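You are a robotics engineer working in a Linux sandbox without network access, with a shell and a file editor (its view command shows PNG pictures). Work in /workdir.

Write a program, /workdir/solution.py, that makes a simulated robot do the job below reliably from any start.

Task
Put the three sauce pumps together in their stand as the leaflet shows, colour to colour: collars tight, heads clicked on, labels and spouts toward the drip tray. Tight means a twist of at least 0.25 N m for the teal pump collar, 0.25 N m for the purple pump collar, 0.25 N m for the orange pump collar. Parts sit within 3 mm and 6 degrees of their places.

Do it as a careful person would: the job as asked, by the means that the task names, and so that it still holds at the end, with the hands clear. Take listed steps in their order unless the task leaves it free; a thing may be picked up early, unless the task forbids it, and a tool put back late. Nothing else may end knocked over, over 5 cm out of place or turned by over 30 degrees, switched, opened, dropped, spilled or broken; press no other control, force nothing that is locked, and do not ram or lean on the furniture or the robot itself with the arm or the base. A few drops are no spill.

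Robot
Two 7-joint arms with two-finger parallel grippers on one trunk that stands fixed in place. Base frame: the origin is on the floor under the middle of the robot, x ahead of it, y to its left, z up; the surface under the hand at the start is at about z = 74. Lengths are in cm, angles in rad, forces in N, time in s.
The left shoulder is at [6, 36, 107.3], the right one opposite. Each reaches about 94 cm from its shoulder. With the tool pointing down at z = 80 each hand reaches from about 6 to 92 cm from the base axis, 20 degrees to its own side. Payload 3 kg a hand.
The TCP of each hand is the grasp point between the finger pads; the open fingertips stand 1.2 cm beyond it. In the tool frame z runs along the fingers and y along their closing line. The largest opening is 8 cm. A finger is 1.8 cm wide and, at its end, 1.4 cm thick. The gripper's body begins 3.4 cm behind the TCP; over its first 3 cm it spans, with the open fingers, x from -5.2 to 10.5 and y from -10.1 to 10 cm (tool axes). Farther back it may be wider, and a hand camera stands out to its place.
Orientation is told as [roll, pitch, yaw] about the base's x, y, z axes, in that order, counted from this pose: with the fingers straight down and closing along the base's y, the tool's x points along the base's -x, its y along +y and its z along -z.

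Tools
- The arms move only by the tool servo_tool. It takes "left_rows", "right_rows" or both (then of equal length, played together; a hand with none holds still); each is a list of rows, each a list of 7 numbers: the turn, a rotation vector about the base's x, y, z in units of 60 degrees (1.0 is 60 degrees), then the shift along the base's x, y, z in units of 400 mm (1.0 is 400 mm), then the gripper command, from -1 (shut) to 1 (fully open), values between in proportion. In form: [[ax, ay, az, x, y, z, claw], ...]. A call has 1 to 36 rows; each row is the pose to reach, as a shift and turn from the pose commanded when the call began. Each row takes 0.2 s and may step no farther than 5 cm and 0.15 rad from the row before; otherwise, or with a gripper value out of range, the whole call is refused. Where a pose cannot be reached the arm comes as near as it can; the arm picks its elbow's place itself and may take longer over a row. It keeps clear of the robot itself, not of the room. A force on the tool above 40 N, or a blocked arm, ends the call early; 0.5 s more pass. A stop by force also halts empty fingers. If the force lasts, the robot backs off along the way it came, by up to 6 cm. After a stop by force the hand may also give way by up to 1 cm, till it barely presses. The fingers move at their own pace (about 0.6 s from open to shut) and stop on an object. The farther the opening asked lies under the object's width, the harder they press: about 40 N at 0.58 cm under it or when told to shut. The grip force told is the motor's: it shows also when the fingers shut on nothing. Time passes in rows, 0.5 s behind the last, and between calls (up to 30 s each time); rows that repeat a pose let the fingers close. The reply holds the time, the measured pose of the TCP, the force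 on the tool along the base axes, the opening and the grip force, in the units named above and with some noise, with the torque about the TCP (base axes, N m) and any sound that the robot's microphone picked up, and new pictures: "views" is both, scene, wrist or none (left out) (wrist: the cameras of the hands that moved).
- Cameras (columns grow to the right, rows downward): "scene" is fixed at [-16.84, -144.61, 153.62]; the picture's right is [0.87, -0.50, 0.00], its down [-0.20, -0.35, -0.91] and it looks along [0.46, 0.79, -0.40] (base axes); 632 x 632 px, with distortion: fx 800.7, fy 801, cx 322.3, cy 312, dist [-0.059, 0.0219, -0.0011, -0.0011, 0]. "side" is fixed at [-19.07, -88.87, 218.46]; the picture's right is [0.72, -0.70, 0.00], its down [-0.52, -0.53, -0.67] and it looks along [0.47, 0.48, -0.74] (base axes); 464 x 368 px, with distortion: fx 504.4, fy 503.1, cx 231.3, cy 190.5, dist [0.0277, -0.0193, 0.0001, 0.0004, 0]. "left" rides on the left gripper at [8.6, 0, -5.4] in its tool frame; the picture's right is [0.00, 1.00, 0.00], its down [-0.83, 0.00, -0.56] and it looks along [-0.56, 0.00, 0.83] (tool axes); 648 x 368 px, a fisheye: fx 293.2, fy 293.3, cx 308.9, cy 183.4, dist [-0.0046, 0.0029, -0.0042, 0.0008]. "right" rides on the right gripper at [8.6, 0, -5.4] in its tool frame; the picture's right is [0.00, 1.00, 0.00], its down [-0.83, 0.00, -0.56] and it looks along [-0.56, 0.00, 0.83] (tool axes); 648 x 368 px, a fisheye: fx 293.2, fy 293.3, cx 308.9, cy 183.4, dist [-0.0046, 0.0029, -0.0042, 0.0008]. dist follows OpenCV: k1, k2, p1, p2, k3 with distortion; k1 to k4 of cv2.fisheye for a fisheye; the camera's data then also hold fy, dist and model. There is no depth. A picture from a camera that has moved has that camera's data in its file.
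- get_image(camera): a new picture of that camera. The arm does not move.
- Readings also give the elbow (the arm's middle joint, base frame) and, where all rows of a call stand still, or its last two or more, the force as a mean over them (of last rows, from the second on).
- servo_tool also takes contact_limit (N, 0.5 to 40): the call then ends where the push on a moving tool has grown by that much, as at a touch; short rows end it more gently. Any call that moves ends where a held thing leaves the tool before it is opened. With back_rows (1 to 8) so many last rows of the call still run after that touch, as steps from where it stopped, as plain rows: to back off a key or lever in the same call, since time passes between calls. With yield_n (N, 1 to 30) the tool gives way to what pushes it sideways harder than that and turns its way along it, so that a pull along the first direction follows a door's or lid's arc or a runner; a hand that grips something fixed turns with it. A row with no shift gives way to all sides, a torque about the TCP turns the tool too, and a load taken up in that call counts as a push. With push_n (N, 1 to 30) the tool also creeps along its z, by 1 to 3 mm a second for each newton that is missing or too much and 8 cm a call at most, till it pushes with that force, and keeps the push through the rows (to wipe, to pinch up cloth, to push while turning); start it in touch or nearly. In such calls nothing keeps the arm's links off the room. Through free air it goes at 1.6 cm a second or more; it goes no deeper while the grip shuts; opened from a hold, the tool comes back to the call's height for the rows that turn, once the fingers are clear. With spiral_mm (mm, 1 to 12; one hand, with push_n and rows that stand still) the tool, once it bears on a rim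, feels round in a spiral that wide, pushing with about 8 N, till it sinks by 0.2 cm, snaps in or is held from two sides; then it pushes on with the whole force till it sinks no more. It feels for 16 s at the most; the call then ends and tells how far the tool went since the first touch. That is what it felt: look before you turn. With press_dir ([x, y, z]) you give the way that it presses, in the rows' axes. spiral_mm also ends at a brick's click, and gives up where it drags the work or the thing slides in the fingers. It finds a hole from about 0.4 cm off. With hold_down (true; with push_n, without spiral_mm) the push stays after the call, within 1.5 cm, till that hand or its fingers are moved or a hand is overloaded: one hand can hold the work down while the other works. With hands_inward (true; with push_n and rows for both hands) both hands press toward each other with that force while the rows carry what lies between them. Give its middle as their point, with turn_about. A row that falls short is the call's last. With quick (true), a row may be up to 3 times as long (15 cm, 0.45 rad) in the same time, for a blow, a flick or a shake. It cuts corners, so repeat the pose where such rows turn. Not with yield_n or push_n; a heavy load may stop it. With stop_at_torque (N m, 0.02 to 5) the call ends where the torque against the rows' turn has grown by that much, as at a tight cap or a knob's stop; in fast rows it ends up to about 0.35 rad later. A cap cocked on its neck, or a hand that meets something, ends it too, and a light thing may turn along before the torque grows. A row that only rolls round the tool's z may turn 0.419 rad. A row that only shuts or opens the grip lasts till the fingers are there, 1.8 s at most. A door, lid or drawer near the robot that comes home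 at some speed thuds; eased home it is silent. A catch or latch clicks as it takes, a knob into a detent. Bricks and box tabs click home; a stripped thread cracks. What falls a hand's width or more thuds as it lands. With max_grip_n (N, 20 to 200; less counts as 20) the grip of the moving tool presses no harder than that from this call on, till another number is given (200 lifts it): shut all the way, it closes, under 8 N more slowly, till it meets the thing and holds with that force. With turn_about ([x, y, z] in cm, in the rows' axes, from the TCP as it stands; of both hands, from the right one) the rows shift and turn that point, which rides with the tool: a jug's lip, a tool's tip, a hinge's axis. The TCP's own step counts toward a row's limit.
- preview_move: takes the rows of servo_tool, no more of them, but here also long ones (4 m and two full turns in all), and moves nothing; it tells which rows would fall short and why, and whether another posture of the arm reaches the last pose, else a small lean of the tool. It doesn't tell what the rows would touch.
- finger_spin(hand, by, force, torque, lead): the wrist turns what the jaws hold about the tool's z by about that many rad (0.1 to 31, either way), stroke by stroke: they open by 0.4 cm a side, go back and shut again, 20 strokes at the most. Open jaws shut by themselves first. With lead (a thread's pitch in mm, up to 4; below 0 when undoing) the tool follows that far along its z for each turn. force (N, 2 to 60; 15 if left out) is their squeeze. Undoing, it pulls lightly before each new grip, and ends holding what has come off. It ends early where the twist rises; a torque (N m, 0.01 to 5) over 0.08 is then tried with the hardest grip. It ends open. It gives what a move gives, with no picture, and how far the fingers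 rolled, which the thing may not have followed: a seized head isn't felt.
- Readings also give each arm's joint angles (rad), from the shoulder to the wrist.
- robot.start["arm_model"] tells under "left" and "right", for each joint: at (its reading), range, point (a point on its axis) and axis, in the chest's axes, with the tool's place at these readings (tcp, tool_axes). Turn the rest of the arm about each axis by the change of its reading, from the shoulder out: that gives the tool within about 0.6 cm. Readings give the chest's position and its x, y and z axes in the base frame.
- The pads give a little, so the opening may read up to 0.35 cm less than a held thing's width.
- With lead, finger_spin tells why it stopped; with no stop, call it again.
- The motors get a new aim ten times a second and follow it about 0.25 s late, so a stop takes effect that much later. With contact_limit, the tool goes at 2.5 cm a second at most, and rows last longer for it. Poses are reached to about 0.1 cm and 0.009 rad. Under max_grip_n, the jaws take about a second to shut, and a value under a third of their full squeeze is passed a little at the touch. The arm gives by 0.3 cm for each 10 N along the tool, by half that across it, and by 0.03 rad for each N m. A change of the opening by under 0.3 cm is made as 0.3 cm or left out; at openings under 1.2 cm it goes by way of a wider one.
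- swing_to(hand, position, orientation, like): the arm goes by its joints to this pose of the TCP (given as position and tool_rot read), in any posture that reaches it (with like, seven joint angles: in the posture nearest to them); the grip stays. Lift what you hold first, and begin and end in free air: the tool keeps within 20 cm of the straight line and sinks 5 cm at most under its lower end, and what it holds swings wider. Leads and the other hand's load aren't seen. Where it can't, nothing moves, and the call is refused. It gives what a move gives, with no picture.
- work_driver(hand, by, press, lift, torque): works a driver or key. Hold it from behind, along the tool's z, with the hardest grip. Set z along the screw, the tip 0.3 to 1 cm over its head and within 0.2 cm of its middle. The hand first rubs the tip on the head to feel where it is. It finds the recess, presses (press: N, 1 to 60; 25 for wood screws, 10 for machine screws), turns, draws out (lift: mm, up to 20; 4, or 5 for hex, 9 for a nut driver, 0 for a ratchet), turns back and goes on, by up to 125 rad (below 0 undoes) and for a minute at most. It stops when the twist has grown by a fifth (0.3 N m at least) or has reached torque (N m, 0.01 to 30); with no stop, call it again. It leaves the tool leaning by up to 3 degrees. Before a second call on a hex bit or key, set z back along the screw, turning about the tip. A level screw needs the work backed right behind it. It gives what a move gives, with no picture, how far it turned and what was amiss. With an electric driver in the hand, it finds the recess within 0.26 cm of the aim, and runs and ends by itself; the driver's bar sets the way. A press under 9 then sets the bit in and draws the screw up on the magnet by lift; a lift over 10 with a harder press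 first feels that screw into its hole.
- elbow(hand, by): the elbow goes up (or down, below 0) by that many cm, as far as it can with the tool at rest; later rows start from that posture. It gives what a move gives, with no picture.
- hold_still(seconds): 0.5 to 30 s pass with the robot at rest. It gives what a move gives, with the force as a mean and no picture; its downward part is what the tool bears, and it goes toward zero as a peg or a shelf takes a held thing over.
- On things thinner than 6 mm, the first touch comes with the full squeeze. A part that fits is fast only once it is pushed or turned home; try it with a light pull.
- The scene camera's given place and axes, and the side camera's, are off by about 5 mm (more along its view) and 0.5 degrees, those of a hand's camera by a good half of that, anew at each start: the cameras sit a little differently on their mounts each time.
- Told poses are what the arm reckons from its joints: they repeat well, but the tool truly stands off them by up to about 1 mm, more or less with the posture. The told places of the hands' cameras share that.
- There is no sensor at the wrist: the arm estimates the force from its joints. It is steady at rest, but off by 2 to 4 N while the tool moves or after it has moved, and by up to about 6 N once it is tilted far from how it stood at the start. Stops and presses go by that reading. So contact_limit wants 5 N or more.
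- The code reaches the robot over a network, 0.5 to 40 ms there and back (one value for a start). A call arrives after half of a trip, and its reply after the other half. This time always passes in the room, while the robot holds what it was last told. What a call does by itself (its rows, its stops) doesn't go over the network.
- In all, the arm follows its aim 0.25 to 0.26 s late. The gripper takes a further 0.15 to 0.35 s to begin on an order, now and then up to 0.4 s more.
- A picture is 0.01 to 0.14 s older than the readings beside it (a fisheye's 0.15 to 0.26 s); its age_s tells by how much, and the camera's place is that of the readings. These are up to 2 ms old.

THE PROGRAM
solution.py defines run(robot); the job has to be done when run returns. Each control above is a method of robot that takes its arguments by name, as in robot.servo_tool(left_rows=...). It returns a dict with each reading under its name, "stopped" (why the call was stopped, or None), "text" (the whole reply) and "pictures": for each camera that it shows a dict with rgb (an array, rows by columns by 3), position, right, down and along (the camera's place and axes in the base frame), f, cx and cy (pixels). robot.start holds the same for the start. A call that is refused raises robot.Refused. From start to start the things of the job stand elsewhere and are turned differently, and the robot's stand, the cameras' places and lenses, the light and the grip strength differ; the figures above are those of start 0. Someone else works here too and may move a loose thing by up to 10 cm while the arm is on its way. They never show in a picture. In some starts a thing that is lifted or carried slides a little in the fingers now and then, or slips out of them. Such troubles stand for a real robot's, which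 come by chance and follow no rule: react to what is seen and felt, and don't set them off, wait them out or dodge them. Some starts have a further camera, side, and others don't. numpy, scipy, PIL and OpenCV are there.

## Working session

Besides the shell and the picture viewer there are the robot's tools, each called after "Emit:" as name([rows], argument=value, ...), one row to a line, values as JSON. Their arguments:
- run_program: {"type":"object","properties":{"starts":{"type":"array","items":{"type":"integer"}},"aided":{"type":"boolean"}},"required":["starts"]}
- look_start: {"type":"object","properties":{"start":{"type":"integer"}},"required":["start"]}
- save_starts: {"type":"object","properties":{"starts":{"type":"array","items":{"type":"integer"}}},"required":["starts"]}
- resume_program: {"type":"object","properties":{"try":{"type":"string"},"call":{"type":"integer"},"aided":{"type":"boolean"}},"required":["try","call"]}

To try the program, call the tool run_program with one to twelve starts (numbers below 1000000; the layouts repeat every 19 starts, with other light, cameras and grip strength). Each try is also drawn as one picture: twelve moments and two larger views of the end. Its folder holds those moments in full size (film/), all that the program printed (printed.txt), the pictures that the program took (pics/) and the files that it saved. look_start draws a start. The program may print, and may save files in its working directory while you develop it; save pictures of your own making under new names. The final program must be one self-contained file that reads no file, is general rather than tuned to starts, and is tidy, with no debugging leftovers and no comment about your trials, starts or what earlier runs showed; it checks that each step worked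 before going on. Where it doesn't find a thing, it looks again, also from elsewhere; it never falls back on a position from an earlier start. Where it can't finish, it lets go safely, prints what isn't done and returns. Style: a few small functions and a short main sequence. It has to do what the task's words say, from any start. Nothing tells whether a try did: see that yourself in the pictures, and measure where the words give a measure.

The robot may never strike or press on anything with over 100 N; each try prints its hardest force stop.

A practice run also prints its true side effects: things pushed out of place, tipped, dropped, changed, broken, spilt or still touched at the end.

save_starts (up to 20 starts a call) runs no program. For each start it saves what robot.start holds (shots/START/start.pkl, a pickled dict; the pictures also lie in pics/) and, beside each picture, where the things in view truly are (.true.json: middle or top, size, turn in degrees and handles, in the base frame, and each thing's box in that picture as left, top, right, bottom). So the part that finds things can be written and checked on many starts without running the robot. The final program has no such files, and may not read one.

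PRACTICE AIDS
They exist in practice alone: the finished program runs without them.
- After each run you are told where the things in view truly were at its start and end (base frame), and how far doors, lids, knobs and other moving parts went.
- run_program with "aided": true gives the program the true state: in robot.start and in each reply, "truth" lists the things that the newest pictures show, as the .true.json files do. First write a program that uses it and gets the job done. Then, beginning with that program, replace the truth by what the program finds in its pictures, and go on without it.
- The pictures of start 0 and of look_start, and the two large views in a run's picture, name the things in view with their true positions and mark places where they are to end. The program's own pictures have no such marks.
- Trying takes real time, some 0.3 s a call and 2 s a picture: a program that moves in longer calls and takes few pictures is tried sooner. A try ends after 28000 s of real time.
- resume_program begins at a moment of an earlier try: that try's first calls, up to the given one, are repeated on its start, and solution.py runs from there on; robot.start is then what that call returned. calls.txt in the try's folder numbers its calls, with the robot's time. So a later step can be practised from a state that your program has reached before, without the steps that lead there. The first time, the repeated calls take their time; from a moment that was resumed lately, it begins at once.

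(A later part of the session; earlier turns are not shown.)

Emit:
run_program(starts=[240,241,242,243,244,245,246,247,250,253,254,256])

```text
start 240: the program ran to its end; ended at 1881 s after 870 calls; force stops 0; side effects: none; picture: runs/049_start240/film.png
truly, at the start (base frame, cm): teal tasting bottle middle [74.5, 41.7, 80.6], turned 78.0 degrees; teal pump tube middle [77.8, -36.8, 82.8], turned 90.0 degrees; purple tasting bottle middle [76.8, 30.3, 80.6], turned -52.0 degrees; purple pump tube middle [77.8, -21.2, 82.8], turned 90.0 degrees; orange tasting bottle middle [64.3, 41.4, 80.6], turned -170.0 degrees; orange pump tube middle [77.8, -29.0, 82.8], turned 90.0 degrees; steel drip tray middle [53.6, 30.3, 76.0], turned -6.0 degrees; teal pump collar middle [72.7, -27.8, 76.2], turned -177.0 degrees; teal pump head middle [58.9, -21.2, 76.5], turned -90.0 degrees; purple pump collar middle [68.3, -41.7, 75.9], turned 159.0 degrees; purple pump head middle [59.1, -29.3, 76.5], turned 167.0 degrees; orange pump collar middle [63.1, -15.9, 75.8], turned -99.0 degrees; orange pump head middle [58.9, -36.8, 76.5], turned -90.0 degrees; grey bottle board middle [68.0, 31.2, 74.6], turned -91.0 degrees; pump stand middle [67.0, 1.0, 75.5], turned -90.0 degrees; grey parts board middle [67.3, -29.0, 79.6], turned -90.0 degrees
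truly, at the end (base frame, cm): teal tasting bottle middle [70.1, 9.6, 80.4], turned -90.0 degrees; teal pump tube middle [70.0, 9.6, 83.4], turned 122.0 degrees; purple tasting bottle middle [70.1, 1.0, 80.4], turned -90.0 degrees; purple pump tube middle [70.0, 1.0, 83.4], turned 108.0 degrees; orange tasting bottle middle [70.0, -7.5, 80.4], turned -91.0 degrees; orange pump tube middle [70.1, -7.5, 83.4], turned 95.0 degrees; steel drip tray middle [63.2, 0.8, 75.8], turned -90.0 degrees; teal pump collar middle [70.1, 9.6, 85.4], turned 13.0 degrees; teal pump head middle [67.6, 9.6, 89.9], turned -89.0 degrees; purple pump collar middle [70.1, 1.0, 85.4], turned -81.0 degrees; purple pump head middle [67.6, 1.0, 89.8], turned -90.0 degrees; orange pump collar middle [70.0, -7.5, 85.4], turned 22.0 degrees; orange pump head middle [58.9, -36.8, 76.5], turned -90.0 degrees; grey bottle board middle [68.0, 31.2, 74.6], turned -91.0 degrees; grey parts board middle [67.3, -29.0, 79.6], turned -90.0 degrees
the orange tube is not where it was
the orange collar is not where it was
the orange collar is not to be seen
the orange collar is not to be seen
the orange collar is not to be seen
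the orange collar is not to be seen
the orange collar is not to be seen
the teal collar is not where it was
Not done: orange collar, orange head

start 241: the program ran to its end; ended at 1078 s after 488 calls; force stops 0; side effects: none; picture: runs/049_start241/film.png
truly, at the start (base frame, cm): teal tasting bottle middle [79.4, 33.4, 80.6], turned 58.0 degrees; teal pump tube middle [77.8, -36.8, 82.8], turned 90.0 degrees; purple tasting bottle middle [67.9, 18.3, 80.6], turned -87.0 degrees; purple pump tube middle [77.8, -21.2, 82.8], turned 90.0 degrees; orange tasting bottle middle [70.8, 35.7, 80.6], turned 58.0 degrees; orange pump tube middle [77.8, -29.0, 82.8], turned 90.0 degrees; steel drip tray middle [52.8, 33.2, 76.0], turned 63.0 degrees; teal pump collar middle [71.6, -29.9, 76.2], turned 23.0 degrees; teal pump head middle [58.9, -21.2, 76.5], turned -90.0 degrees; purple pump collar middle [72.2, -37.3, 76.2], turned 135.0 degrees; purple pump head middle [58.9, -29.0, 76.5], turned -90.0 degrees; orange pump collar middle [67.5, -16.0, 75.8], turned -169.0 degrees; orange pump head middle [61.2, -36.9, 76.5], turned -62.0 degrees; grey parts board middle [67.3, -29.0, 79.6], turned -90.0 degrees; grey bottle board middle [67.2, 30.0, 74.6], turned -88.0 degrees; pump stand middle [67.0, 1.0, 75.5], turned -90.0 degrees
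truly, at the end (base frame, cm): teal tasting bottle middle [70.2, 9.6, 80.4], turned -90.0 degrees; teal pump tube middle [70.2, 9.5, 83.4], turned 122.0 degrees; purple tasting bottle middle [70.1, 1.1, 80.4], turned -90.0 degrees; purple pump tube middle [70.1, 1.0, 83.4], turned 105.0 degrees; orange tasting bottle middle [70.1, -7.4, 80.4], turned -91.0 degrees; orange pump tube middle [70.2, -7.5, 83.4], turned 102.0 degrees; steel drip tray middle [63.3, 1.0, 75.8], turned 90.0 degrees; teal pump collar middle [70.2, 9.6, 85.4], turned -130.0 degrees; teal pump head middle [67.8, 9.5, 89.9], turned -89.0 degrees; purple pump collar middle [70.1, 1.1, 85.4], turned -24.0 degrees; purple pump head middle [67.8, 1.0, 90.0], turned -89.0 degrees; orange pump collar middle [70.1, -7.4, 85.4], turned -54.0 degrees; orange pump head middle [67.9, -7.5, 89.9], turned -90.0 degrees; grey bottle board middle [67.2, 30.0, 74.6], turned -88.0 degrees; grey parts board middle [67.3, -29.0, 79.6], turned -90.0 degrees
the orange collar is not where it was
All three pumps stand assembled.

start 242: the program ran to its end; ended at 1165 s after 547 calls; force stops 0; side effects: none; picture: runs/049_start242/film.png
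truly, at the start (base frame, cm): teal tasting bottle middle [69.2, 28.6, 80.6], turned -105.0 degrees; teal pump tube middle [77.8, -46.8, 82.8], turned 90.0 degrees; purple tasting bottle middle [79.1, 12.0, 80.6], turned -122.0 degrees; purple pump tube middle [77.8, -31.2, 82.8], turned 90.0 degrees; orange tasting bottle middle [80.9, 29.7, 80.6], turned -96.0 degrees; orange pump tube middle [77.8, -39.0, 82.8], turned 90.0 degrees; steel drip tray middle [53.8, 18.9, 76.0], turned -146.0 degrees; teal pump collar middle [71.9, -39.7, 76.2], turned -80.0 degrees; teal pump head middle [58.9, -31.2, 76.5], turned -90.0 degrees; purple pump collar middle [66.8, -50.1, 76.2], turned -161.0 degrees; purple pump head middle [59.5, -39.9, 76.5], turned -134.0 degrees; orange pump collar middle [67.2, -28.6, 76.2], turned -34.0 degrees; orange pump head middle [59.0, -46.8, 76.5], turned -90.0 degrees; grey parts board middle [67.3, -39.0, 79.6], turned -90.0 degrees; grey bottle board middle [67.6, 22.1, 74.6], turned -87.0 degrees; pump stand middle [67.0, -9.0, 75.5], turned -90.0 degrees
truly, at the end (base frame, cm): teal tasting bottle middle [70.1, -0.4, 80.4], turned -90.0 degrees; teal pump tube middle [70.1, -0.4, 83.4], turned 120.0 degrees; purple tasting bottle middle [70.1, -9.0, 80.4], turned -91.0 degrees; purple pump tube middle [70.0, -8.9, 83.4], turned 95.0 degrees; orange tasting bottle middle [70.1, -17.5, 80.4], turned -91.0 degrees; orange pump tube middle [70.1, -17.5, 83.4], turned 125.0 degrees; steel drip tray middle [63.4, -8.9, 75.8], turned -90.0 degrees; teal pump collar middle [70.1, -0.4, 85.4], turned 135.0 degrees; teal pump head middle [67.8, -0.5, 89.9], turned -89.0 degrees; purple pump collar middle [70.1, -9.0, 85.4], turned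 37.0 degrees; purple pump head middle [67.7, -8.9, 89.8], turned -90.0 degrees; orange pump collar middle [70.1, -17.5, 85.4], turned 122.0 degrees; orange pump head middle [67.7, -17.5, 89.9], turned -89.0 degrees; grey parts board middle [67.3, -39.0, 79.6], turned -90.0 degrees
the purple head is not where it was
the right arm fell short
All three pumps stand assembled.

start 243: the program ran to its end; ended at 974 s after 406 calls; force stops 0; side effects: none; picture: runs/049_start243/film.png
truly, at the start (base frame, cm): teal tasting bottle middle [68.8, 37.4, 80.6], turned 120.0 degrees; teal pump tube middle [77.8, -31.8, 82.8], turned 90.0 degrees; purple tasting bottle middle [76.5, 27.5, 80.6], turned -162.0 degrees; purple pump tube middle [77.8, -16.2, 82.8], turned 90.0 degrees; orange tasting bottle middle [71.1, 46.9, 80.6], turned -135.0 degrees; orange pump tube middle [77.8, -24.0, 82.8], turned 90.0 degrees; steel drip tray middle [54.8, 37.5, 76.0], turned 103.0 degrees; teal pump collar middle [65.7, -22.2, 76.2], turned -65.0 degrees; teal pump head middle [60.7, -13.2, 76.5], turned -84.0 degrees; purple pump collar middle [69.8, -31.8, 76.2], turned 90.0 degrees; purple pump head middle [59.6, -20.3, 76.5], turned -176.0 degrees; orange pump collar middle [69.2, -13.0, 76.2], turned -99.0 degrees; orange pump head middle [61.6, -37.3, 76.5], turned -33.0 degrees; grey parts board middle [67.3, -24.0, 79.6], turned -90.0 degrees; grey bottle board middle [67.3, 36.0, 74.6], turned -90.0 degrees; pump stand middle [67.0, 6.0, 75.5], turned -90.0 degrees
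truly, at the end (base frame, cm): teal tasting bottle middle [70.1, 14.5, 80.4], turned -91.0 degrees; teal pump tube middle [70.2, 14.4, 83.4], turned 114.0 degrees; purple tasting bottle middle [70.1, 6.0, 80.4], turned -90.0 degrees; purple pump tube middle [70.1, 5.9, 83.4], turned 111.0 degrees; orange tasting bottle middle [70.0, -2.4, 80.4], turned -91.0 degrees; orange pump tube middle [70.1, -2.4, 83.4], turned 112.0 degrees; steel drip tray middle [63.4, 6.1, 75.8], turned 90.0 degrees; teal pump collar middle [70.1, 14.5, 85.4], turned 112.0 degrees; teal pump head middle [67.9, 14.4, 89.9], turned -90.0 degrees; purple pump collar middle [70.1, 6.0, 85.4], turned -67.0 degrees; purple pump head middle [67.7, 5.9, 89.8], turned -90.0 degrees; orange pump collar middle [70.0, -2.4, 85.4], turned 21.0 degrees; orange pump head middle [67.7, -2.4, 89.9], turned -89.0 degrees; grey bottle board middle [67.3, 36.0, 74.6], turned -90.0 degrees; grey parts board middle [67.3, -24.0, 79.6], turned -90.0 degrees
All three pumps stand assembled.

start 244: the program ran to its end; ended at 1112 s after 465 calls; force stops 0; side effects: none; picture: runs/049_start244/film.png
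truly, at the start (base frame, cm): teal tasting bottle middle [80.5, 37.5, 80.6], turned 160.0 degrees; teal pump tube middle [77.4, -29.2, 82.8], turned 88.0 degrees; purple tasting bottle middle [70.7, 37.2, 80.6], turned 91.0 degrees; purple pump tube middle [78.0, -13.6, 82.8], turned 88.0 degrees; orange tasting bottle middle [73.1, 47.2, 80.6], turned 12.0 degrees; orange pump tube middle [77.7, -21.4, 82.8], turned 88.0 degrees; steel drip tray middle [53.8, 32.3, 76.0], turned -107.0 degrees; teal pump collar middle [66.6, -22.2, 76.2], turned -97.0 degrees; teal pump head middle [62.3, -11.5, 76.5], turned -91.0 degrees; purple pump collar middle [69.8, -34.3, 75.8], turned 104.0 degrees; purple pump head middle [58.8, -20.7, 76.5], turned -92.0 degrees; orange pump collar middle [70.4, -11.4, 76.2], turned -44.0 degrees; orange pump head middle [62.5, -31.3, 76.5], turned -40.0 degrees; grey parts board middle [67.2, -21.0, 79.6], turned -92.0 degrees; grey bottle board middle [67.9, 36.1, 74.6], turned -87.0 degrees; pump stand middle [67.0, 6.0, 75.5], turned -90.0 degrees
truly, at the end (base frame, cm): teal tasting bottle middle [70.1, 14.5, 80.4], turned -91.0 degrees; teal pump tube middle [70.0, 14.5, 83.4], turned 109.0 degrees; purple tasting bottle middle [70.2, 6.0, 80.4], turned -90.0 degrees; purple pump tube middle [70.1, 6.0, 83.4], turned 101.0 degrees; orange tasting bottle middle [70.1, -2.4, 80.4], turned -90.0 degrees; orange pump tube middle [70.2, -2.4, 83.4], turned 107.0 degrees; steel drip tray middle [63.3, 6.1, 75.8], turned -90.0 degrees; teal pump collar middle [70.1, 14.5, 85.4], turned 85.0 degrees; teal pump head middle [67.7, 14.5, 89.9], turned -90.0 degrees; purple pump collar middle [70.2, 6.0, 85.4], turned -131.0 degrees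; purple pump head middle [67.7, 6.0, 89.9], turned -90.0 degrees; orange pump collar middle [70.1, -2.4, 85.4], turned 169.0 degrees; orange pump head middle [67.8, -2.4, 89.9], turned -90.0 degrees; grey bottle board middle [67.9, 36.1, 74.6], turned -87.0 degrees
the teal head is not where it was
All three pumps stand assembled.

start 245: the program ran to its end; ended at 957 s after 408 calls; force stops 0; side effects: none; picture: runs/049_start245/film.png
truly, at the start (base frame, cm): teal tasting bottle middle [79.6, 42.0, 80.6], turned -123.0 degrees; teal pump tube middle [77.8, -31.8, 82.8], turned 90.0 degrees; purple tasting bottle middle [69.0, 31.5, 80.6], turned -142.0 degrees; purple pump tube middle [77.8, -16.2, 82.8], turned 90.0 degrees; orange tasting bottle middle [81.2, 32.8, 80.6], turned -114.0 degrees; orange pump tube middle [77.8, -24.0, 82.8], turned 90.0 degrees; steel drip tray middle [61.1, 39.1, 76.0], turned 82.0 degrees; teal pump collar middle [69.1, -22.6, 76.2], turned 44.0 degrees; teal pump head middle [58.9, -16.2, 76.5], turned -90.0 degrees; purple pump collar middle [67.8, -31.7, 76.2], turned 8.0 degrees; purple pump head middle [58.9, -24.0, 76.5], turned -90.0 degrees; orange pump collar middle [71.3, -13.5, 76.2], turned 87.0 degrees; orange pump head middle [58.9, -31.8, 76.5], turned -90.0 degrees; grey parts board middle [67.3, -24.0, 79.6], turned -90.0 degrees; pump stand middle [67.0, 6.0, 75.5], turned -90.0 degrees; grey bottle board middle [67.0, 36.4, 74.6], turned -93.0 degrees
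truly, at the end (base frame, cm): teal tasting bottle middle [70.1, 14.6, 80.4], turned -90.0 degrees; teal pump tube middle [70.1, 14.5, 83.4], turned 123.0 degrees; purple tasting bottle middle [70.2, 6.0, 80.4], turned -90.0 degrees; purple pump tube middle [70.1, 6.0, 83.4], turned 104.0 degrees; orange tasting bottle middle [70.2, -2.4, 80.4], turned -90.0 degrees; orange pump tube middle [70.1, -2.4, 83.4], turned 121.0 degrees; steel drip tray middle [63.3, 6.0, 75.8], turned 90.0 degrees; teal pump collar middle [70.1, 14.6, 85.4], turned -107.0 degrees; teal pump head middle [67.8, 14.6, 89.9], turned -91.0 degrees; purple pump collar middle [70.2, 6.0, 85.4], turned -148.0 degrees; purple pump head middle [67.7, 6.0, 89.9], turned -90.0 degrees; orange pump collar middle [70.2, -2.4, 85.4], turned -18.0 degrees; orange pump head middle [67.8, -2.4, 89.9], turned -90.0 degrees; grey bottle board middle [67.0, 36.4, 74.6], turned -93.0 degrees; grey parts board middle [67.3, -24.0, 79.6], turned -90.0 degrees
the teal collar slipped out of the fingers
All three pumps stand assembled.

start 246: the program ran to its end; ended at 1002 s after 434 calls; force stops 0; side effects: none; picture: runs/049_start246/film.png
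truly, at the start (base frame, cm): teal tasting bottle middle [79.4, 33.3, 80.6], turned 146.0 degrees; teal pump tube middle [77.8, -31.8, 82.8], turned 90.0 degrees; purple tasting bottle middle [65.1, 26.2, 80.6], turned -117.0 degrees; purple pump tube middle [77.8, -16.2, 82.8], turned 90.0 degrees; orange tasting bottle middle [79.3, 42.6, 80.6], turned 177.0 degrees; orange pump tube middle [77.8, -24.0, 82.8], turned 90.0 degrees; steel drip tray middle [57.4, 38.6, 76.0], turned 86.0 degrees; teal pump collar middle [69.8, -24.0, 76.2], turned 90.0 degrees; teal pump head middle [58.9, -16.2, 76.5], turned -90.0 degrees; purple pump collar middle [69.8, -31.8, 76.2], turned 90.0 degrees; purple pump head middle [58.9, -24.0, 76.5], turned -90.0 degrees; orange pump collar middle [68.5, -14.6, 76.2], turned 162.0 degrees; orange pump head middle [58.9, -31.8, 76.5], turned -90.0 degrees; grey parts board middle [67.3, -24.0, 79.6], turned -90.0 degrees; pump stand middle [67.0, 6.0, 75.5], turned -90.0 degrees; grey bottle board middle [68.0, 34.8, 74.6], turned -91.0 degrees
truly, at the end (base frame, cm): teal tasting bottle middle [70.2, 14.5, 80.4], turned -90.0 degrees; teal pump tube middle [70.2, 14.5, 83.4], turned 112.0 degrees; purple tasting bottle middle [70.1, 6.0, 80.4], turned -91.0 degrees; purple pump tube middle [70.2, 5.9, 83.4], turned 104.0 degrees; orange tasting bottle middle [70.2, -2.4, 80.4], turned -90.0 degrees; orange pump tube middle [70.2, -2.4, 83.4], turned 133.0 degrees; steel drip tray middle [63.3, 5.9, 75.8], turned 90.0 degrees; teal pump collar middle [70.2, 14.5, 85.4], turned -87.0 degrees; teal pump head middle [67.9, 14.5, 89.9], turned -90.0 degrees; purple pump collar middle [70.1, 6.0, 85.4], turned -70.0 degrees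; purple pump head middle [67.8, 6.0, 89.8], turned -90.0 degrees; orange pump collar middle [70.2, -2.4, 85.4], turned -15.0 degrees; orange pump head middle [67.9, -2.5, 89.9], turned -89.0 degrees; grey bottle board middle [68.0, 34.9, 74.6], turned -91.0 degrees; grey parts board middle [67.3, -24.0, 79.6], turned -90.0 degrees
the purple head is not where it was
All three pumps stand assembled.

start 247: the program ran to its end; ended at 934 s after 439 calls; force stops 0; side effects: none; picture: runs/049_start247/film.png
truly, at the start (base frame, cm): teal tasting bottle middle [81.6, 28.6, 80.6], turned 94.0 degrees; teal pump tube middle [77.8, -46.8, 82.8], turned 90.0 degrees; purple tasting bottle middle [79.7, 10.5, 80.6], turned 163.0 degrees; purple pump tube middle [77.8, -31.2, 82.8], turned 90.0 degrees; orange tasting bottle middle [67.3, 24.1, 80.6], turned 100.0 degrees; orange pump tube middle [77.8, -39.0, 82.8], turned 90.0 degrees; steel drip tray middle [56.4, 25.3, 76.0], turned 111.0 degrees; teal pump collar middle [69.8, -39.0, 76.2], turned 90.0 degrees; teal pump head middle [58.9, -31.2, 76.5], turned -90.0 degrees; purple pump collar middle [67.7, -47.4, 76.2], turned 146.0 degrees; purple pump head middle [56.8, -37.5, 76.5], turned -132.0 degrees; orange pump collar middle [70.7, -32.5, 76.2], turned 126.0 degrees; orange pump head middle [59.0, -46.8, 76.5], turned -90.0 degrees; grey bottle board middle [68.1, 20.5, 74.6], turned -89.0 degrees; pump stand middle [67.0, -9.0, 75.5], turned -90.0 degrees; grey parts board middle [67.3, -39.0, 79.6], turned -90.0 degrees
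truly, at the end (base frame, cm): teal tasting bottle middle [70.2, -0.4, 80.4], turned -90.0 degrees; teal pump tube middle [70.2, -0.4, 83.4], turned 131.0 degrees; purple tasting bottle middle [70.2, -9.0, 80.4], turned -90.0 degrees; purple pump tube middle [70.1, -8.9, 83.4], turned 118.0 degrees; orange tasting bottle middle [70.2, -17.5, 80.4], turned -90.0 degrees; orange pump tube middle [70.2, -17.6, 83.4], turned 96.0 degrees; steel drip tray middle [63.4, -9.0, 75.8], turned 90.0 degrees; teal pump collar middle [70.2, -0.4, 85.4], turned -58.0 degrees; teal pump head middle [67.8, -0.4, 89.9], turned -90.0 degrees; purple pump collar middle [70.2, -9.0, 85.4], turned -14.0 degrees; purple pump head middle [67.8, -8.9, 89.9], turned -90.0 degrees; orange pump collar middle [70.2, -17.5, 85.4], turned -38.0 degrees; orange pump head middle [67.9, -17.6, 89.9], turned -90.0 degrees; grey parts board middle [67.3, -39.0, 79.6], turned -90.0 degrees
All three pumps stand assembled.

start 250: the program ran to its end; ended at 1049 s after 444 calls; force stops 0; side effects: none; picture: runs/049_start250/film.png
truly, at the start (base frame, cm): teal tasting bottle middle [85.4, 31.7, 80.6], turned -12.0 degrees; teal pump tube middle [82.8, -41.8, 82.8], turned 90.0 degrees; purple tasting bottle middle [73.1, 15.8, 80.6], turned -174.0 degrees; purple pump tube middle [82.8, -26.2, 82.8], turned 90.0 degrees; orange tasting bottle middle [73.6, 45.6, 76.6], turned -158.0 degrees; orange pump tube middle [82.8, -34.0, 82.8], turned 90.0 degrees; steel drip tray middle [64.3, 26.3, 76.0], turned -89.0 degrees; teal pump collar middle [73.2, -44.7, 76.2], turned -49.0 degrees; teal pump head middle [75.2, -32.5, 76.5], turned -2.0 degrees; purple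 pump collar middle [66.2, -47.2, 75.7], turned 73.0 degrees; purple pump head middle [65.3, -33.4, 76.5], turned 34.0 degrees; orange pump collar middle [73.2, -21.4, 76.0], turned 106.0 degrees; orange pump head middle [63.9, -41.8, 76.5], turned -90.0 degrees; grey bottle board middle [73.3, 26.4, 74.6], turned -89.0 degrees; pump stand middle [72.0, -4.0, 75.5], turned -90.0 degrees
truly, at the end (base frame, cm): teal tasting bottle middle [75.1, 4.4, 80.4], turned -90.0 degrees; teal pump tube middle [75.1, 4.5, 83.4], turned 118.0 degrees; purple tasting bottle middle [75.1, -4.0, 80.4], turned -91.0 degrees; purple pump tube middle [75.1, -4.0, 83.4], turned 97.0 degrees; orange tasting bottle middle [75.1, -12.6, 80.4], turned -90.0 degrees; orange pump tube middle [75.0, -12.5, 83.4], turned 100.0 degrees; steel drip tray middle [68.4, -4.1, 75.8], turned -91.0 degrees; teal pump collar middle [75.1, 4.4, 85.4], turned 152.0 degrees; teal pump head middle [72.7, 4.4, 89.9], turned -89.0 degrees; purple pump collar middle [75.1, -4.0, 85.4], turned -148.0 degrees; purple pump head middle [72.8, -4.0, 89.9], turned -90.0 degrees; orange pump collar middle [75.1, -12.6, 85.4], turned -146.0 degrees; orange pump head middle [72.7, -12.5, 89.9], turned -91.0 degrees; grey parts board middle [72.3, -34.0, 79.6], turned -90.0 degrees
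All three pumps stand assembled.

start 253: the program ran to its end; ended at 1143 s after 470 calls; force stops 0; side effects: none; picture: runs/049_start253/film.png
truly, at the start (base frame, cm): teal tasting bottle middle [77.0, 17.2, 80.6], turned 137.0 degrees; teal pump tube middle [77.8, -41.8, 82.8], turned 90.0 degrees; purple tasting bottle middle [66.3, 24.7, 80.6], turned 59.0 degrees; purple pump tube middle [77.8, -26.2, 82.8], turned 90.0 degrees; orange tasting bottle middle [79.3, 45.5, 76.6], turned 8.0 degrees; orange pump tube middle [77.8, -34.0, 82.8], turned 90.0 degrees; steel drip tray middle [55.2, 32.5, 76.0], turned -97.0 degrees; teal pump collar middle [66.6, -33.5, 76.2], turned -31.0 degrees; teal pump head middle [62.7, -18.8, 74.9], turned -167.0 degrees; purple pump collar middle [69.8, -41.8, 76.2], turned 90.0 degrees; purple pump head middle [58.9, -34.0, 76.5], turned -90.0 degrees; orange pump collar middle [72.3, -21.4, 76.0], turned -46.0 degrees; orange pump head middle [61.3, -42.1, 76.5], turned -90.0 degrees; grey bottle board middle [67.2, 27.2, 74.6], turned -97.0 degrees; grey parts board middle [67.3, -34.0, 79.6], turned -90.0 degrees; pump stand middle [67.0, -4.0, 75.5], turned -90.0 degrees
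truly, at the end (base frame, cm): teal tasting bottle middle [70.1, 4.5, 80.4], turned -91.0 degrees; teal pump tube middle [70.1, 4.4, 83.4], turned 129.0 degrees; purple tasting bottle middle [70.1, -3.9, 80.4], turned -90.0 degrees; purple pump tube middle [70.1, -4.0, 83.4], turned 101.0 degrees; orange tasting bottle middle [70.1, -12.5, 80.4], turned -91.0 degrees; orange pump tube middle [70.2, -12.5, 83.4], turned 94.0 degrees; steel drip tray middle [63.5, -4.2, 75.8], turned -90.0 degrees; teal pump collar middle [70.1, 4.5, 85.4], turned 173.0 degrees; teal pump head middle [67.8, 4.5, 89.8], turned -91.0 degrees; purple pump collar middle [70.1, -3.9, 85.4], turned -64.0 degrees; purple pump head middle [67.8, -4.0, 89.9], turned -90.0 degrees; orange pump collar middle [70.1, -12.5, 85.4], turned 58.0 degrees; orange pump head middle [67.8, -12.5, 89.8], turned -90.0 degrees; grey parts board middle [67.3, -34.0, 79.6], turned -90.0 degrees; grey bottle board middle [67.2, 27.2, 74.6], turned -97.0 degrees
the fingers missed the orange head
All three pumps stand assembled.

start 254: the program ran to its end; ended at 1044 s after 415 calls; force stops 0; side effects: none; picture: runs/049_start254/film.png
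truly, at the start (base frame, cm): teal tasting bottle middle [71.7, 10.2, 79.1], turned 90.0 degrees; teal pump tube middle [77.8, -41.8, 82.8], turned 90.0 degrees; purple tasting bottle middle [68.3, 46.0, 76.6], turned 3.0 degrees; purple pump tube middle [77.8, -26.2, 82.8], turned 90.0 degrees; orange tasting bottle middle [80.5, 34.9, 80.6], turned -163.0 degrees; orange pump tube middle [77.8, -34.0, 82.8], turned 90.0 degrees; steel drip tray middle [52.8, 31.5, 76.0], turned -23.0 degrees; teal pump collar middle [69.4, -37.1, 76.2], turned -105.0 degrees; teal pump head middle [58.9, -26.2, 76.5], turned -90.0 degrees; purple pump collar middle [70.4, -44.3, 76.2], turned -111.0 degrees; purple pump head middle [60.0, -34.5, 76.5], turned 84.0 degrees; orange pump collar middle [66.6, -26.2, 76.2], turned 67.0 degrees; orange pump head middle [59.0, -41.8, 76.5], turned -90.0 degrees; grey parts board middle [67.3, -34.0, 79.6], turned -90.0 degrees; pump stand middle [67.0, -4.0, 75.5], turned -90.0 degrees; grey bottle board middle [67.8, 26.5, 74.6], turned -87.0 degrees
truly, at the end (base frame, cm): teal tasting bottle middle [70.1, 4.6, 80.4], turned -90.0 degrees; teal pump tube middle [70.2, 4.6, 83.4], turned 125.0 degrees; purple tasting bottle middle [70.1, -3.9, 80.4], turned -90.0 degrees; purple pump tube middle [70.2, -3.9, 83.4], turned 115.0 degrees; orange tasting bottle middle [70.2, -12.4, 80.4], turned -90.0 degrees; orange pump tube middle [70.2, -12.5, 83.4], turned 92.0 degrees; steel drip tray middle [63.5, -4.0, 75.8], turned -91.0 degrees; teal pump collar middle [70.1, 4.6, 85.4], turned 105.0 degrees; teal pump head middle [67.8, 4.5, 89.9], turned -89.0 degrees; purple pump collar middle [70.1, -3.9, 85.4], turned 98.0 degrees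; purple pump head middle [67.8, -3.9, 89.9], turned -90.0 degrees; orange pump collar middle [70.2, -12.4, 85.4], turned -115.0 degrees; orange pump head middle [67.8, -12.5, 89.9], turned -90.0 degrees; grey parts board middle [67.3, -34.0, 79.6], turned -90.0 degrees; grey bottle board middle [67.8, 26.5, 74.6], turned -87.0 degrees
the orange bottle slipped out of the fingers
All three pumps stand assembled.

start 256: the program ran to its end; ended at 852 s after 344 calls; force stops 0; side effects: none; picture: runs/049_start256/film.png
truly, at the start (base frame, cm): teal tasting bottle middle [72.3, 32.4, 80.6], turned -116.0 degrees; teal pump tube middle [77.9, -32.4, 82.8], turned 90.0 degrees; purple tasting bottle middle [67.2, 46.3, 80.6], turned 81.0 degrees; purple pump tube middle [77.8, -16.8, 82.8], turned 90.0 degrees; orange tasting bottle middle [76.9, 44.6, 80.6], turned -179.0 degrees; orange pump tube middle [77.9, -24.6, 82.8], turned 90.0 degrees; steel drip tray middle [55.5, 34.9, 76.0], turned -117.0 degrees; teal pump collar middle [67.5, -28.7, 76.2], turned -122.0 degrees; teal pump head middle [63.6, -11.9, 75.3], turned 87.0 degrees; purple pump collar middle [71.2, -35.1, 76.2], turned -102.0 degrees; purple pump head middle [59.0, -24.7, 76.5], turned -90.0 degrees; orange pump collar middle [69.8, -16.9, 76.2], turned 90.0 degrees; orange pump head middle [59.0, -32.5, 76.5], turned -90.0 degrees; grey parts board middle [67.4, -24.7, 79.6], turned -90.0 degrees; pump stand middle [67.0, 6.0, 75.5], turned -90.0 degrees; grey bottle board middle [67.3, 36.0, 74.6], turned -90.0 degrees
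truly, at the end (base frame, cm): teal tasting bottle middle [70.1, 14.4, 80.4], turned -91.0 degrees; teal pump tube middle [70.2, 14.4, 83.4], turned 115.0 degrees; purple tasting bottle middle [70.2, 6.1, 80.4], turned -90.0 degrees; purple pump tube middle [70.1, 6.0, 83.4], turned 99.0 degrees; orange tasting bottle middle [70.1, -2.5, 80.4], turned -90.0 degrees; orange pump tube middle [70.1, -2.5, 83.4], turned 106.0 degrees; steel drip tray middle [63.3, 6.1, 75.8], turned -90.0 degrees; teal pump collar middle [70.1, 14.4, 85.4], turned 76.0 degrees; teal pump head middle [67.8, 14.4, 89.9], turned -90.0 degrees; purple pump collar middle [70.2, 6.1, 85.4], turned 75.0 degrees; purple pump head middle [67.8, 6.0, 89.9], turned -90.0 degrees; orange pump collar middle [70.1, -2.5, 85.4], turned -75.0 degrees; orange pump head middle [67.7, -2.5, 89.9], turned -90.0 degrees; grey bottle board middle [67.3, 36.0, 74.6], turned -90.0 degrees; grey parts board middle [67.4, -24.7, 79.6], turned -90.0 degrees
All three pumps stand assembled.
```

```bash
cd /workdir && ls runs/049_start240 runs/049_start240/pics | head -40; ls runs/049_start240/pics | wc -l; cat runs/049_start240/printed.txt; sed -n 1,5p runs/049_start240/calls.txt
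```

```text
runs/049_start240:
calls.txt
film
film.png
pics
printed.txt
solution.py

runs/049_start240/pics:
000_left.json
000_left.png
000_right.json
000_right.png
000_scene.json
000_scene.png
000_side.json
000_side.png
001_right.json
001_right.png
002_left.json
002_left.png
006_right.json
006_right.png
008_right.json
008_right.png
011_right.json
011_right.png
013_right.json
013_right.png
017_right.json
017_right.png
020_right.json
020_right.png
022_right.json
022_right.png
025_right.json
025_right.png
027_right.json
027_right.png
030_right.json
572
the orange tube is not where it was
the orange collar is not where it was
the orange collar is not to be seen
the orange collar is not to be seen
the orange collar is not to be seen
the orange collar is not to be seen
the orange collar is not to be seen
the teal collar is not where it was
Not done: orange collar, orange head
1 0.0 s get_image
2 0.1 s get_image
3 4.4 s servo_tool
4 8.3 s servo_tool
5 8.3 s get_image
```

View /workdir/runs/049_start240/film.png

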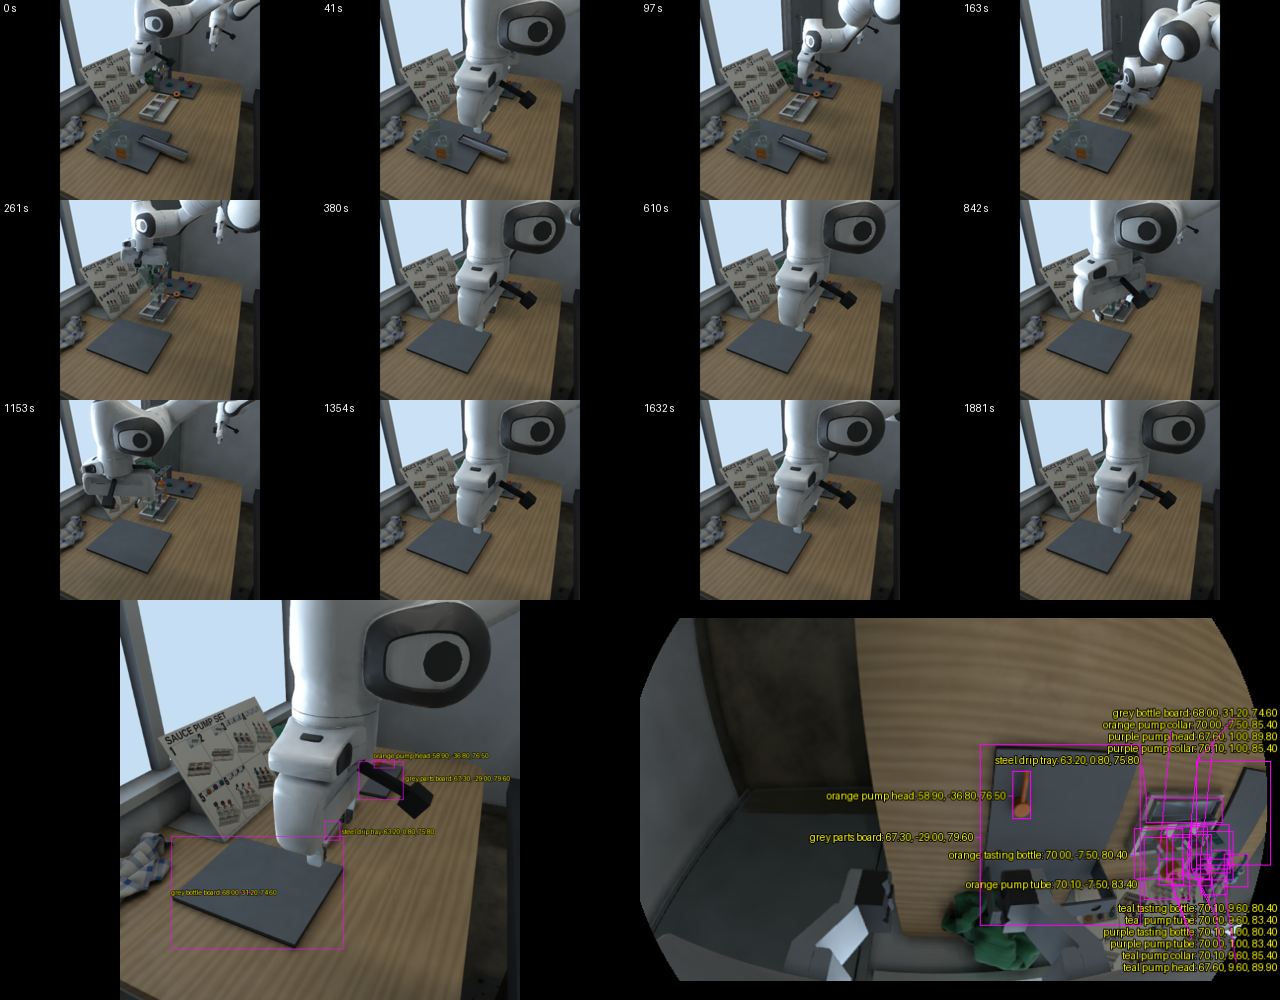

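```bash
cd /workdir && sed -n '/^def fit_collar/,$p' solution.py | head -5; grep -n "^def \|^class \|^    def " solution.py | sed -n 1,220p
```

```text
33:def shift(x=0.0, y=0.0, z=0.0):
39:def spin(vector):
45:def turn(axes, *degrees):
53:def tool(yaw=0.0, pitch=0.0):
58:def inverse(pose):
62:def carry(pose, points):
66:def rotvec(matrix):
70:def nudged(pose, step):
75:def offset(start, end):
81:def tilt(pose):
85:def heading(pose):
89:def levelled(pose):
93:def backed(pose, way, lead=3.0):
98:def first(pair):
102:def unit(vectors):
106:def spread(cm, degrees):
114:def box(xs, ys, zs):
118:def ring(z, radius, half_x=0.0, half_y=0.0):
126:def rod(low, high, radius):
130:def pipe(start, end, radius):
166:def fingers(width):
170:class Solid:
173:    def __init__(self, pieces):
179:    def distance(self, points):
182:    def lattice(self, step, margin=0.0):
192:class Thing:
193:    def __init__(self, kind, colour=None, pose=None):
202:    def __str__(self):
206:    def middle(self):
210:    def toppled(self):
213:    def looks(self, rough=False):
231:def glassiness(warm, green):
241:class View:
244:    def __init__(self, picture, arm):
260:    def pose(self):
263:    def project(self, points):
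270:    def mask(self, pose, pieces):
277:    def tints(self):
286:    def channel(self, name):
306:    def sample(self, name, points):
314:def outline(pieces, before, pose, view, spacing=5.0):
342:def faces(pose, view):
347:def edges(looks, pose, view, reach):
372:def levers(frame, points, normals):
378:def robust_step(slopes, misses, weights, known, doubt, scale):
387:def fit(looks, pose, views, doubt, reaches=(8, 8, 5, 3, 2, 2), pivot=None, trust=.25, bleed=.25):
402:def support(looks, pose, views):
408:def calibrate(stand, arm, views):
426:class Volume:
429:    def __init__(self, views, name, low, high, step):
439:    def erase(self, thing, margin):
446:    def vacant(self, points):
450:    def match(self, solid, probes, weights, turns, size, count, highest):
470:def probes_of(solid, step, skin, level=None):
481:def tipped(tilts, rolls):
498:def distinct(poses, solid, count):
512:def rested(thing, pose):
529:def refine(thing, pose, views, rough=False, reaches=(8, 5, 3, 2, 2)):
541:def variants(thing, pose):
552:def search(thing, views, low, high, others):
573:def right_way_up(pose, views):
575:    def shown(pose):
581:def read_label(pose, views):
596:class Trouble(Exception):
600:def skin(pieces, step):
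613:def hand_skin(opening):
618:def clearance(points, things, most=2.0, floor=TABLE):
631:class Load:
634:    def __init__(self, part, grasp, hold, width):
640:class Arm:
641:    def __init__(self, robot, name):
654:    def read(self, reply):
662:    def look(self):
665:    def split(self, pose):
673:    def spare(self, pose):
682:    def knuckle(self, pose):
689:    def line(self, start, goal, step):
698:    def call(self, control, **arguments):
714:    def servo(self, poses, **options):
719:    def follow(self, poses, **options):
737:    def move(self, *goals, step=4.0):
746:    def feel(self, goal, limit, beyond=0.0, step=.3):
751:    def lifted(self, pose, height=CRUISE):
758:    def unwind(self):
765:    def travel(self, goal):
774:    def grip(self, opening, force=200):
785:class Scene:
786:    def __init__(self, robot):
792:    def every(self, *kinds):
795:    def part(self, kind, colour):
798:    def known(self, but=None):
801:    def seat(self, part, stand=None):
806:    def at_seat(self, part, above=0.0, aside=.4, lean=4.5, askew=4.0):
815:    def perched(self, part):
819:    def use(self, arm):
831:    def viewpoint(self, arm, target, azimuth, distance):
839:    def survey(self, target, distance, azimuths, arm=None):
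854:    def find_stand(self, views):
864:    def calibrate(self, arm):
868:    def sight_stand(self, views):
881:    def match(self, part, views, centre, radius):
887:    def under_rack(self, parts, views):
894:    def scan(self, parts, centre, radius):
907:    def inspect(self, part, views):
914:    def find(self, part):
932:    def identify(self, bottle):
944:    def place_rack(self):
952:    def explore(self):
972:def pinch(tip, yaw, pitch, aside=0.0):
978:def edgewise(height, radius, width):
984:def leaning(pitch):
1034:def grasps_for(part):
1038:def effort(arm, part, place, grasp, obstacles):
1063:def plan(scene, part, goals, grasps):
1078:def plan_seating(scene, part):
1084:def plan_fastening(scene, part):
1088:def grounded(part, pose):
1094:def bare_spot(scene, part):
1100:def plan_staging(scene, part):
1112:def easiest_grasp(scene, part, obstacles):
1118:def blockers(scene, part):
1125:def hemmed_in(scene, part):
1133:def confirm(part, view):
1153:def approach(scene, arm, part, grasp):
1172:def take(scene, arm, part, grasp):
1184:def sight_load(arm, view):
1200:def sight_swing(scene, arm):
1207:    def shown(hold):
1215:def sight_seat(scene, part, view):
1226:def withdraw(arm):
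1235:def let_go(arm):
1246:def put_down(arm, place):
1258:def insert(scene, arm, twist):
1283:def straighten(scene, arm, yaw):
1291:def square(arm):
1297:def pull_up(arm):
1311:def tighten(scene, arm):
1319:def click(arm):
1332:def seat(scene, part, way):
1348:def stage(scene, part, way):
1357:def drag_out(scene, part, way):
1368:def make_room(scene, part):
1381:def advance(scene, part):
1403:def recover(scene):
1418:def attempt(scene, step, *arguments):
1428:def deliver(scene, part):
1438:def clear_the_way(scene):
1448:def ready(scene, part):
1454:def precedence(part):
1459:def assemble(scene):
1468:def review(scene):
1478:def park(scene):
1483:def run(robot):
```

```bash
cd /workdir && sed -n '785,968p' solution.py
```

```text
class Scene:
    def __init__(self, robot):
        self.right, self.left = self.arms = Arm(robot, 'right'), Arm(robot, 'left')
        self.stand, self.rack, self.leaflet = Thing('stand'), Thing('rack'), Thing('leaflet')
        self.parts = [Thing('tray')] + [Thing('bottle') for _ in COLOURS]
        self.parts += [Thing(kind, colour) for kind in ('tube', 'collar', 'head') for colour in COLOURS]

    def every(self, *kinds):
        return [part for kind in kinds for part in self.parts if part.kind == kind]

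    def part(self, kind, colour):
        return next(part for part in self.every(kind) if part.colour == colour)

    def known(self, but=None):
        return [t for t in (self.stand, self.rack, self.leaflet, *self.parts) if t.pose is not None and t is not but]

    def seat(self, part, stand=None):
        """Where the part belongs."""
        x, y = (-3.55, 0) if part.kind == 'tray' else (3.1, POCKET_Y[part.colour])
        return (self.stand.pose if stand is None else stand) @ shift(x, y, SEAT_Z[part.kind])

    def at_seat(self, part, above=0.0, aside=.4, lean=4.5, askew=4.0):
        """Whether the part is seen to be where it belongs, within these bounds in cm and degrees."""
        if not part.views or part.kind == 'bottle' and not part.labelled:
            return False
        miss, period = inverse(self.seat(part, part.views[-1].arm.stand)) @ part.pose, SYMMETRY[part.kind]
        twist = abs((heading(miss) + period / 2) % period - period / 2) if period > 90 else 0
        placed = np.hypot(*miss[:2, 3]) < aside and -.4 < miss[2, 3] < above + SNUG[part.kind]
        return placed and tilt(miss) < lean and twist <= askew

    def perched(self, part):
        """Whether a collar or head is on its pump, so that it needs no more than setting straight and fastening."""
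        return part.kind in REST and self.at_seat(part, REST[part.kind] + .2, 3, 14, 180)

    def use(self, arm):
        """Get the other arm out of the way, and this arm's elbow up if it has swung aside or round."""
        for other in self.arms:
            if other is not arm and np.linalg.norm(offset(other.pose, other.home)[:3]) > 2:
                other.travel(other.home)
        if abs(arm.swivel) > 1.5:
            arm.travel(arm.home)
            arm.unwind()
        elif abs(arm.swivel) > .7:
            arm.call('elbow', hand=arm.name, by=30)
        return arm

    def viewpoint(self, arm, target, azimuth, distance):
        """A pose from which the camera looks down at the target, from that side as far as the arm gets there."""
        for elevation, aside in itertools.product((56, 64, 72, 80, 90), (0, 30, -30)):
            camera = carry(shift(*target) @ turn('zy', azimuth + aside, -elevation), [distance, 0, 0])
            pose = arm.lifted(shift(*camera) @ tool(azimuth + aside + 180, 60 - elevation) @ shift(*-CAMERA))
            if arm.spare(pose) > 1 and clearance(carry(pose, hand_skin(8)), self.known()) > 1.5:
                return pose

    def survey(self, target, distance, azimuths, arm=None):
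        """Pictures of a place from several sides."""
        arm = arm or (self.left if target[1] > 0 else self.right)
        poses = [self.viewpoint(arm, target, azimuth, distance) for azimuth in azimuths]
        poses = sorted((pose for pose in poses if pose is not None), key=lambda pose: arm.split(pose)[1])
        if not poses:
            raise Trouble('no view of that place is within reach')
        if arm.split(arm.pose)[1] > arm.split(poses[len(poses) // 2])[1]:
            poses.reverse()
        arm.opening, views = 8.0, []
        for pose in poses:
            self.use(arm).travel(pose)
            views.append(arm.look())
        return views

    def find_stand(self, views):
        for centre in ((65, 0), (65, 25), (65, -25), None):
            score, pose = search(self.stand, views, [35, -50, TABLE + .6], [95, 50, TABLE + 2.1], [])
            if score > FOUND['stand']:
                self.stand.pose = shift(*pose[:2, 3], TABLE) @ turn('z', heading(pose))
                return
            if centre:
                views = self.survey([*centre, TABLE], 36, (180, 130, -130))
        raise Trouble('the stand is not to be seen')

    def calibrate(self, arm):
        views = self.survey(self.stand.middle, 24, (180, 100, -100, 20 * arm.side), arm)
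        self.stand.pose = arm.stand = levelled(calibrate(self.stand, arm, views))

    def sight_stand(self, views):
        """The stand's pose in these pictures; both arms follow it if it has been pushed along."""
        was, looks = views[-1].arm.stand, self.stand.looks()
        steps, degrees = ((0, -.6, .6), 1.5) if len(views) > 1 else ((0,), .2)
        poses = [fit(looks, was @ shift(x, y), views, spread([.2, .2, .02], [.03, .03, degrees]), (5, 3, 2, 2))
                 for x in steps for y in steps]
        score, pose = max(((support(looks, pose, views), pose) for pose in poses), key=first)
        pose = shift(*pose[:2, 3], TABLE) @ turn('z', heading(pose))
        if score > FOUND['stand'] and abs(carry(pose, STAND[0]) - carry(was, STAND[0])).max() > .2:
            for arm in self.arms:
                self.stand.pose = arm.stand = pose @ inverse(was) @ arm.stand
        return pose

    def match(self, part, views, centre, radius):
        top = {'tray': 4.5, 'bottle': 13.5, 'tube': 15}.get(part.kind, 6)
        if np.linalg.norm(centre[:2] - self.stand.middle[:2]) < radius + 8:
            top = max(top, SEAT_Z[part.kind] + part.solid.high[2] + 1)
        return search(part, views, [*centre[:2] - radius, TABLE], [*centre[:2] + radius, TABLE + top], self.known(part))

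    def under_rack(self, parts, views):
        """The views, less what the rack's bar hides, if these are parts that may have got under it."""
        if self.rack.pose is not None and all(part.kind in REST for part in parts):
            for view in views:
                view.mask(self.rack.pose, RACK_BAR)
        return views

    def scan(self, parts, centre, radius):
        """Look for the parts around that place, and again from nearer where a match is doubtful."""
        views = self.under_rack(parts, self.survey([*centre[:2], TABLE + 4], 18 + .65 * radius, AROUND))
        for part in parts:
            shown, (score, pose) = views, self.match(part, views, centre, radius)
            if FOUND[part.kind] * .6 < score and (score < FOUND[part.kind] + .1 or tilt(pose) > 3):
                middle = carry(pose, part.solid.corners.mean(0))
                shown = self.under_rack(parts, self.survey(middle, 24, (180, 90, 0, -90)))
                score, pose = max(self.match(part, shown, middle, 4 + (part.solid.high - part.solid.low).max() / 2),
                                  refine(part, pose, shown, True), key=first)
            if score > FOUND[part.kind]:
                part.pose, part.views = right_way_up(pose, shown) if part.kind == 'collar' else pose, shown

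    def inspect(self, part, views):
        """Refit a part in the stand; tell whether the pictures show it there."""
        pose = fit(part.looks(), part.pose, views, spread(1, 15))
        score = support(part.looks(), pose, views)
        part.pose, part.views = (pose, views) if score > FOUND[part.kind] else (part.pose, [])
        return bool(part.views)

    def find(self, part):
        """Look where the part was last, then around that place, then all over the table."""
        places = [(carry(self.stand.pose, [x, y, 0]), 26) for x, y in ((-6, 0), (-2, 32), (-2, -30), (-25, 20), (-25, -20))]
        if part.pose is not None:
            if np.linalg.norm((part.pose - self.stand.pose)[:2, 3]) < 11 and part.pose[2, 3] < TABLE + SEAT_Z[part.kind] + 2:
                views = self.survey(part.middle, 22, (180, 110, -110))
                self.sight_stand(views)
                if self.inspect(part, views):
                    return
            last = part.middle
            places = [(last, 14 + 9 * (part.kind == 'tray'))] + sorted(places, key=lambda p: np.linalg.norm(p[0] - last))
        part.pose, part.labelled, part.staged = None, False, False
        for centre, radius in places:
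            self.scan([part], centre, radius)
            if part.views:
                return
        raise Trouble(f'the {part} is not to be seen')

    def identify(self, bottle):
        """Find the bottle's label, looking at each of its sides if need be."""
        score, colour, pose = read_label(bottle.pose, bottle.views)
        if score < .55:
            bottle.views = bottle.views + self.survey(bottle.middle, 22, heading(bottle.pose) + np.arange(0, 360, 90))
            score, colour, pose = read_label(refine(bottle, bottle.pose, bottle.views, True)[1], bottle.views)
        namesakes = [other for other in self.every('bottle') if other is not bottle and other.colour == colour]
        if score > .3 and not any(other.seated for other in namesakes):
            for other in namesakes:
                other.colour, other.pose, other.views, other.labelled = bottle.colour, None, [], False
            bottle.colour, bottle.pose, bottle.labelled = colour, pose, True

    def place_rack(self):
        """The rack stands under the tubes that hang in it."""
        tubes = [tube.pose[:3, 3] for tube in self.every('tube') if tube.views and tube.pose[2, 3] > TABLE + 9]
        if len(tubes) > 1:
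            along = np.linalg.svd(tubes - np.mean(tubes, axis=0))[2][0]
            dx, dy, _ = along * np.sign(along @ self.stand.pose[:3, 1])
            self.rack.pose = shift(*np.mean(tubes, axis=0)) @ turn('z', np.degrees(np.arctan2(dy, dx)) - 90)

    def explore(self):
        """Find the stand, and with each hand's camera the parts on its side of the stand."""
        self.find_stand([arm.look() for arm in self.arms])
        self.leaflet.pose = self.stand.pose
        self.calibrate(self.right)
        self.scan(self.every('collar', 'head', 'tube'), carry(self.stand.pose, [0, -30, 0]), 22)
        self.place_rack()
        self.calibrate(self.left)
        self.scan(self.every('bottle', 'tray'), carry(self.stand.pose, [-2, 32, 0]), 26)
        for bottle in self.every('bottle'):
            if bottle.views:
                self.identify(bottle)


# ---------------------------------------------------------------- planning

Grasp = namedtuple('Grasp', 'pose width opening cost lead', defaults=[3.0])
```

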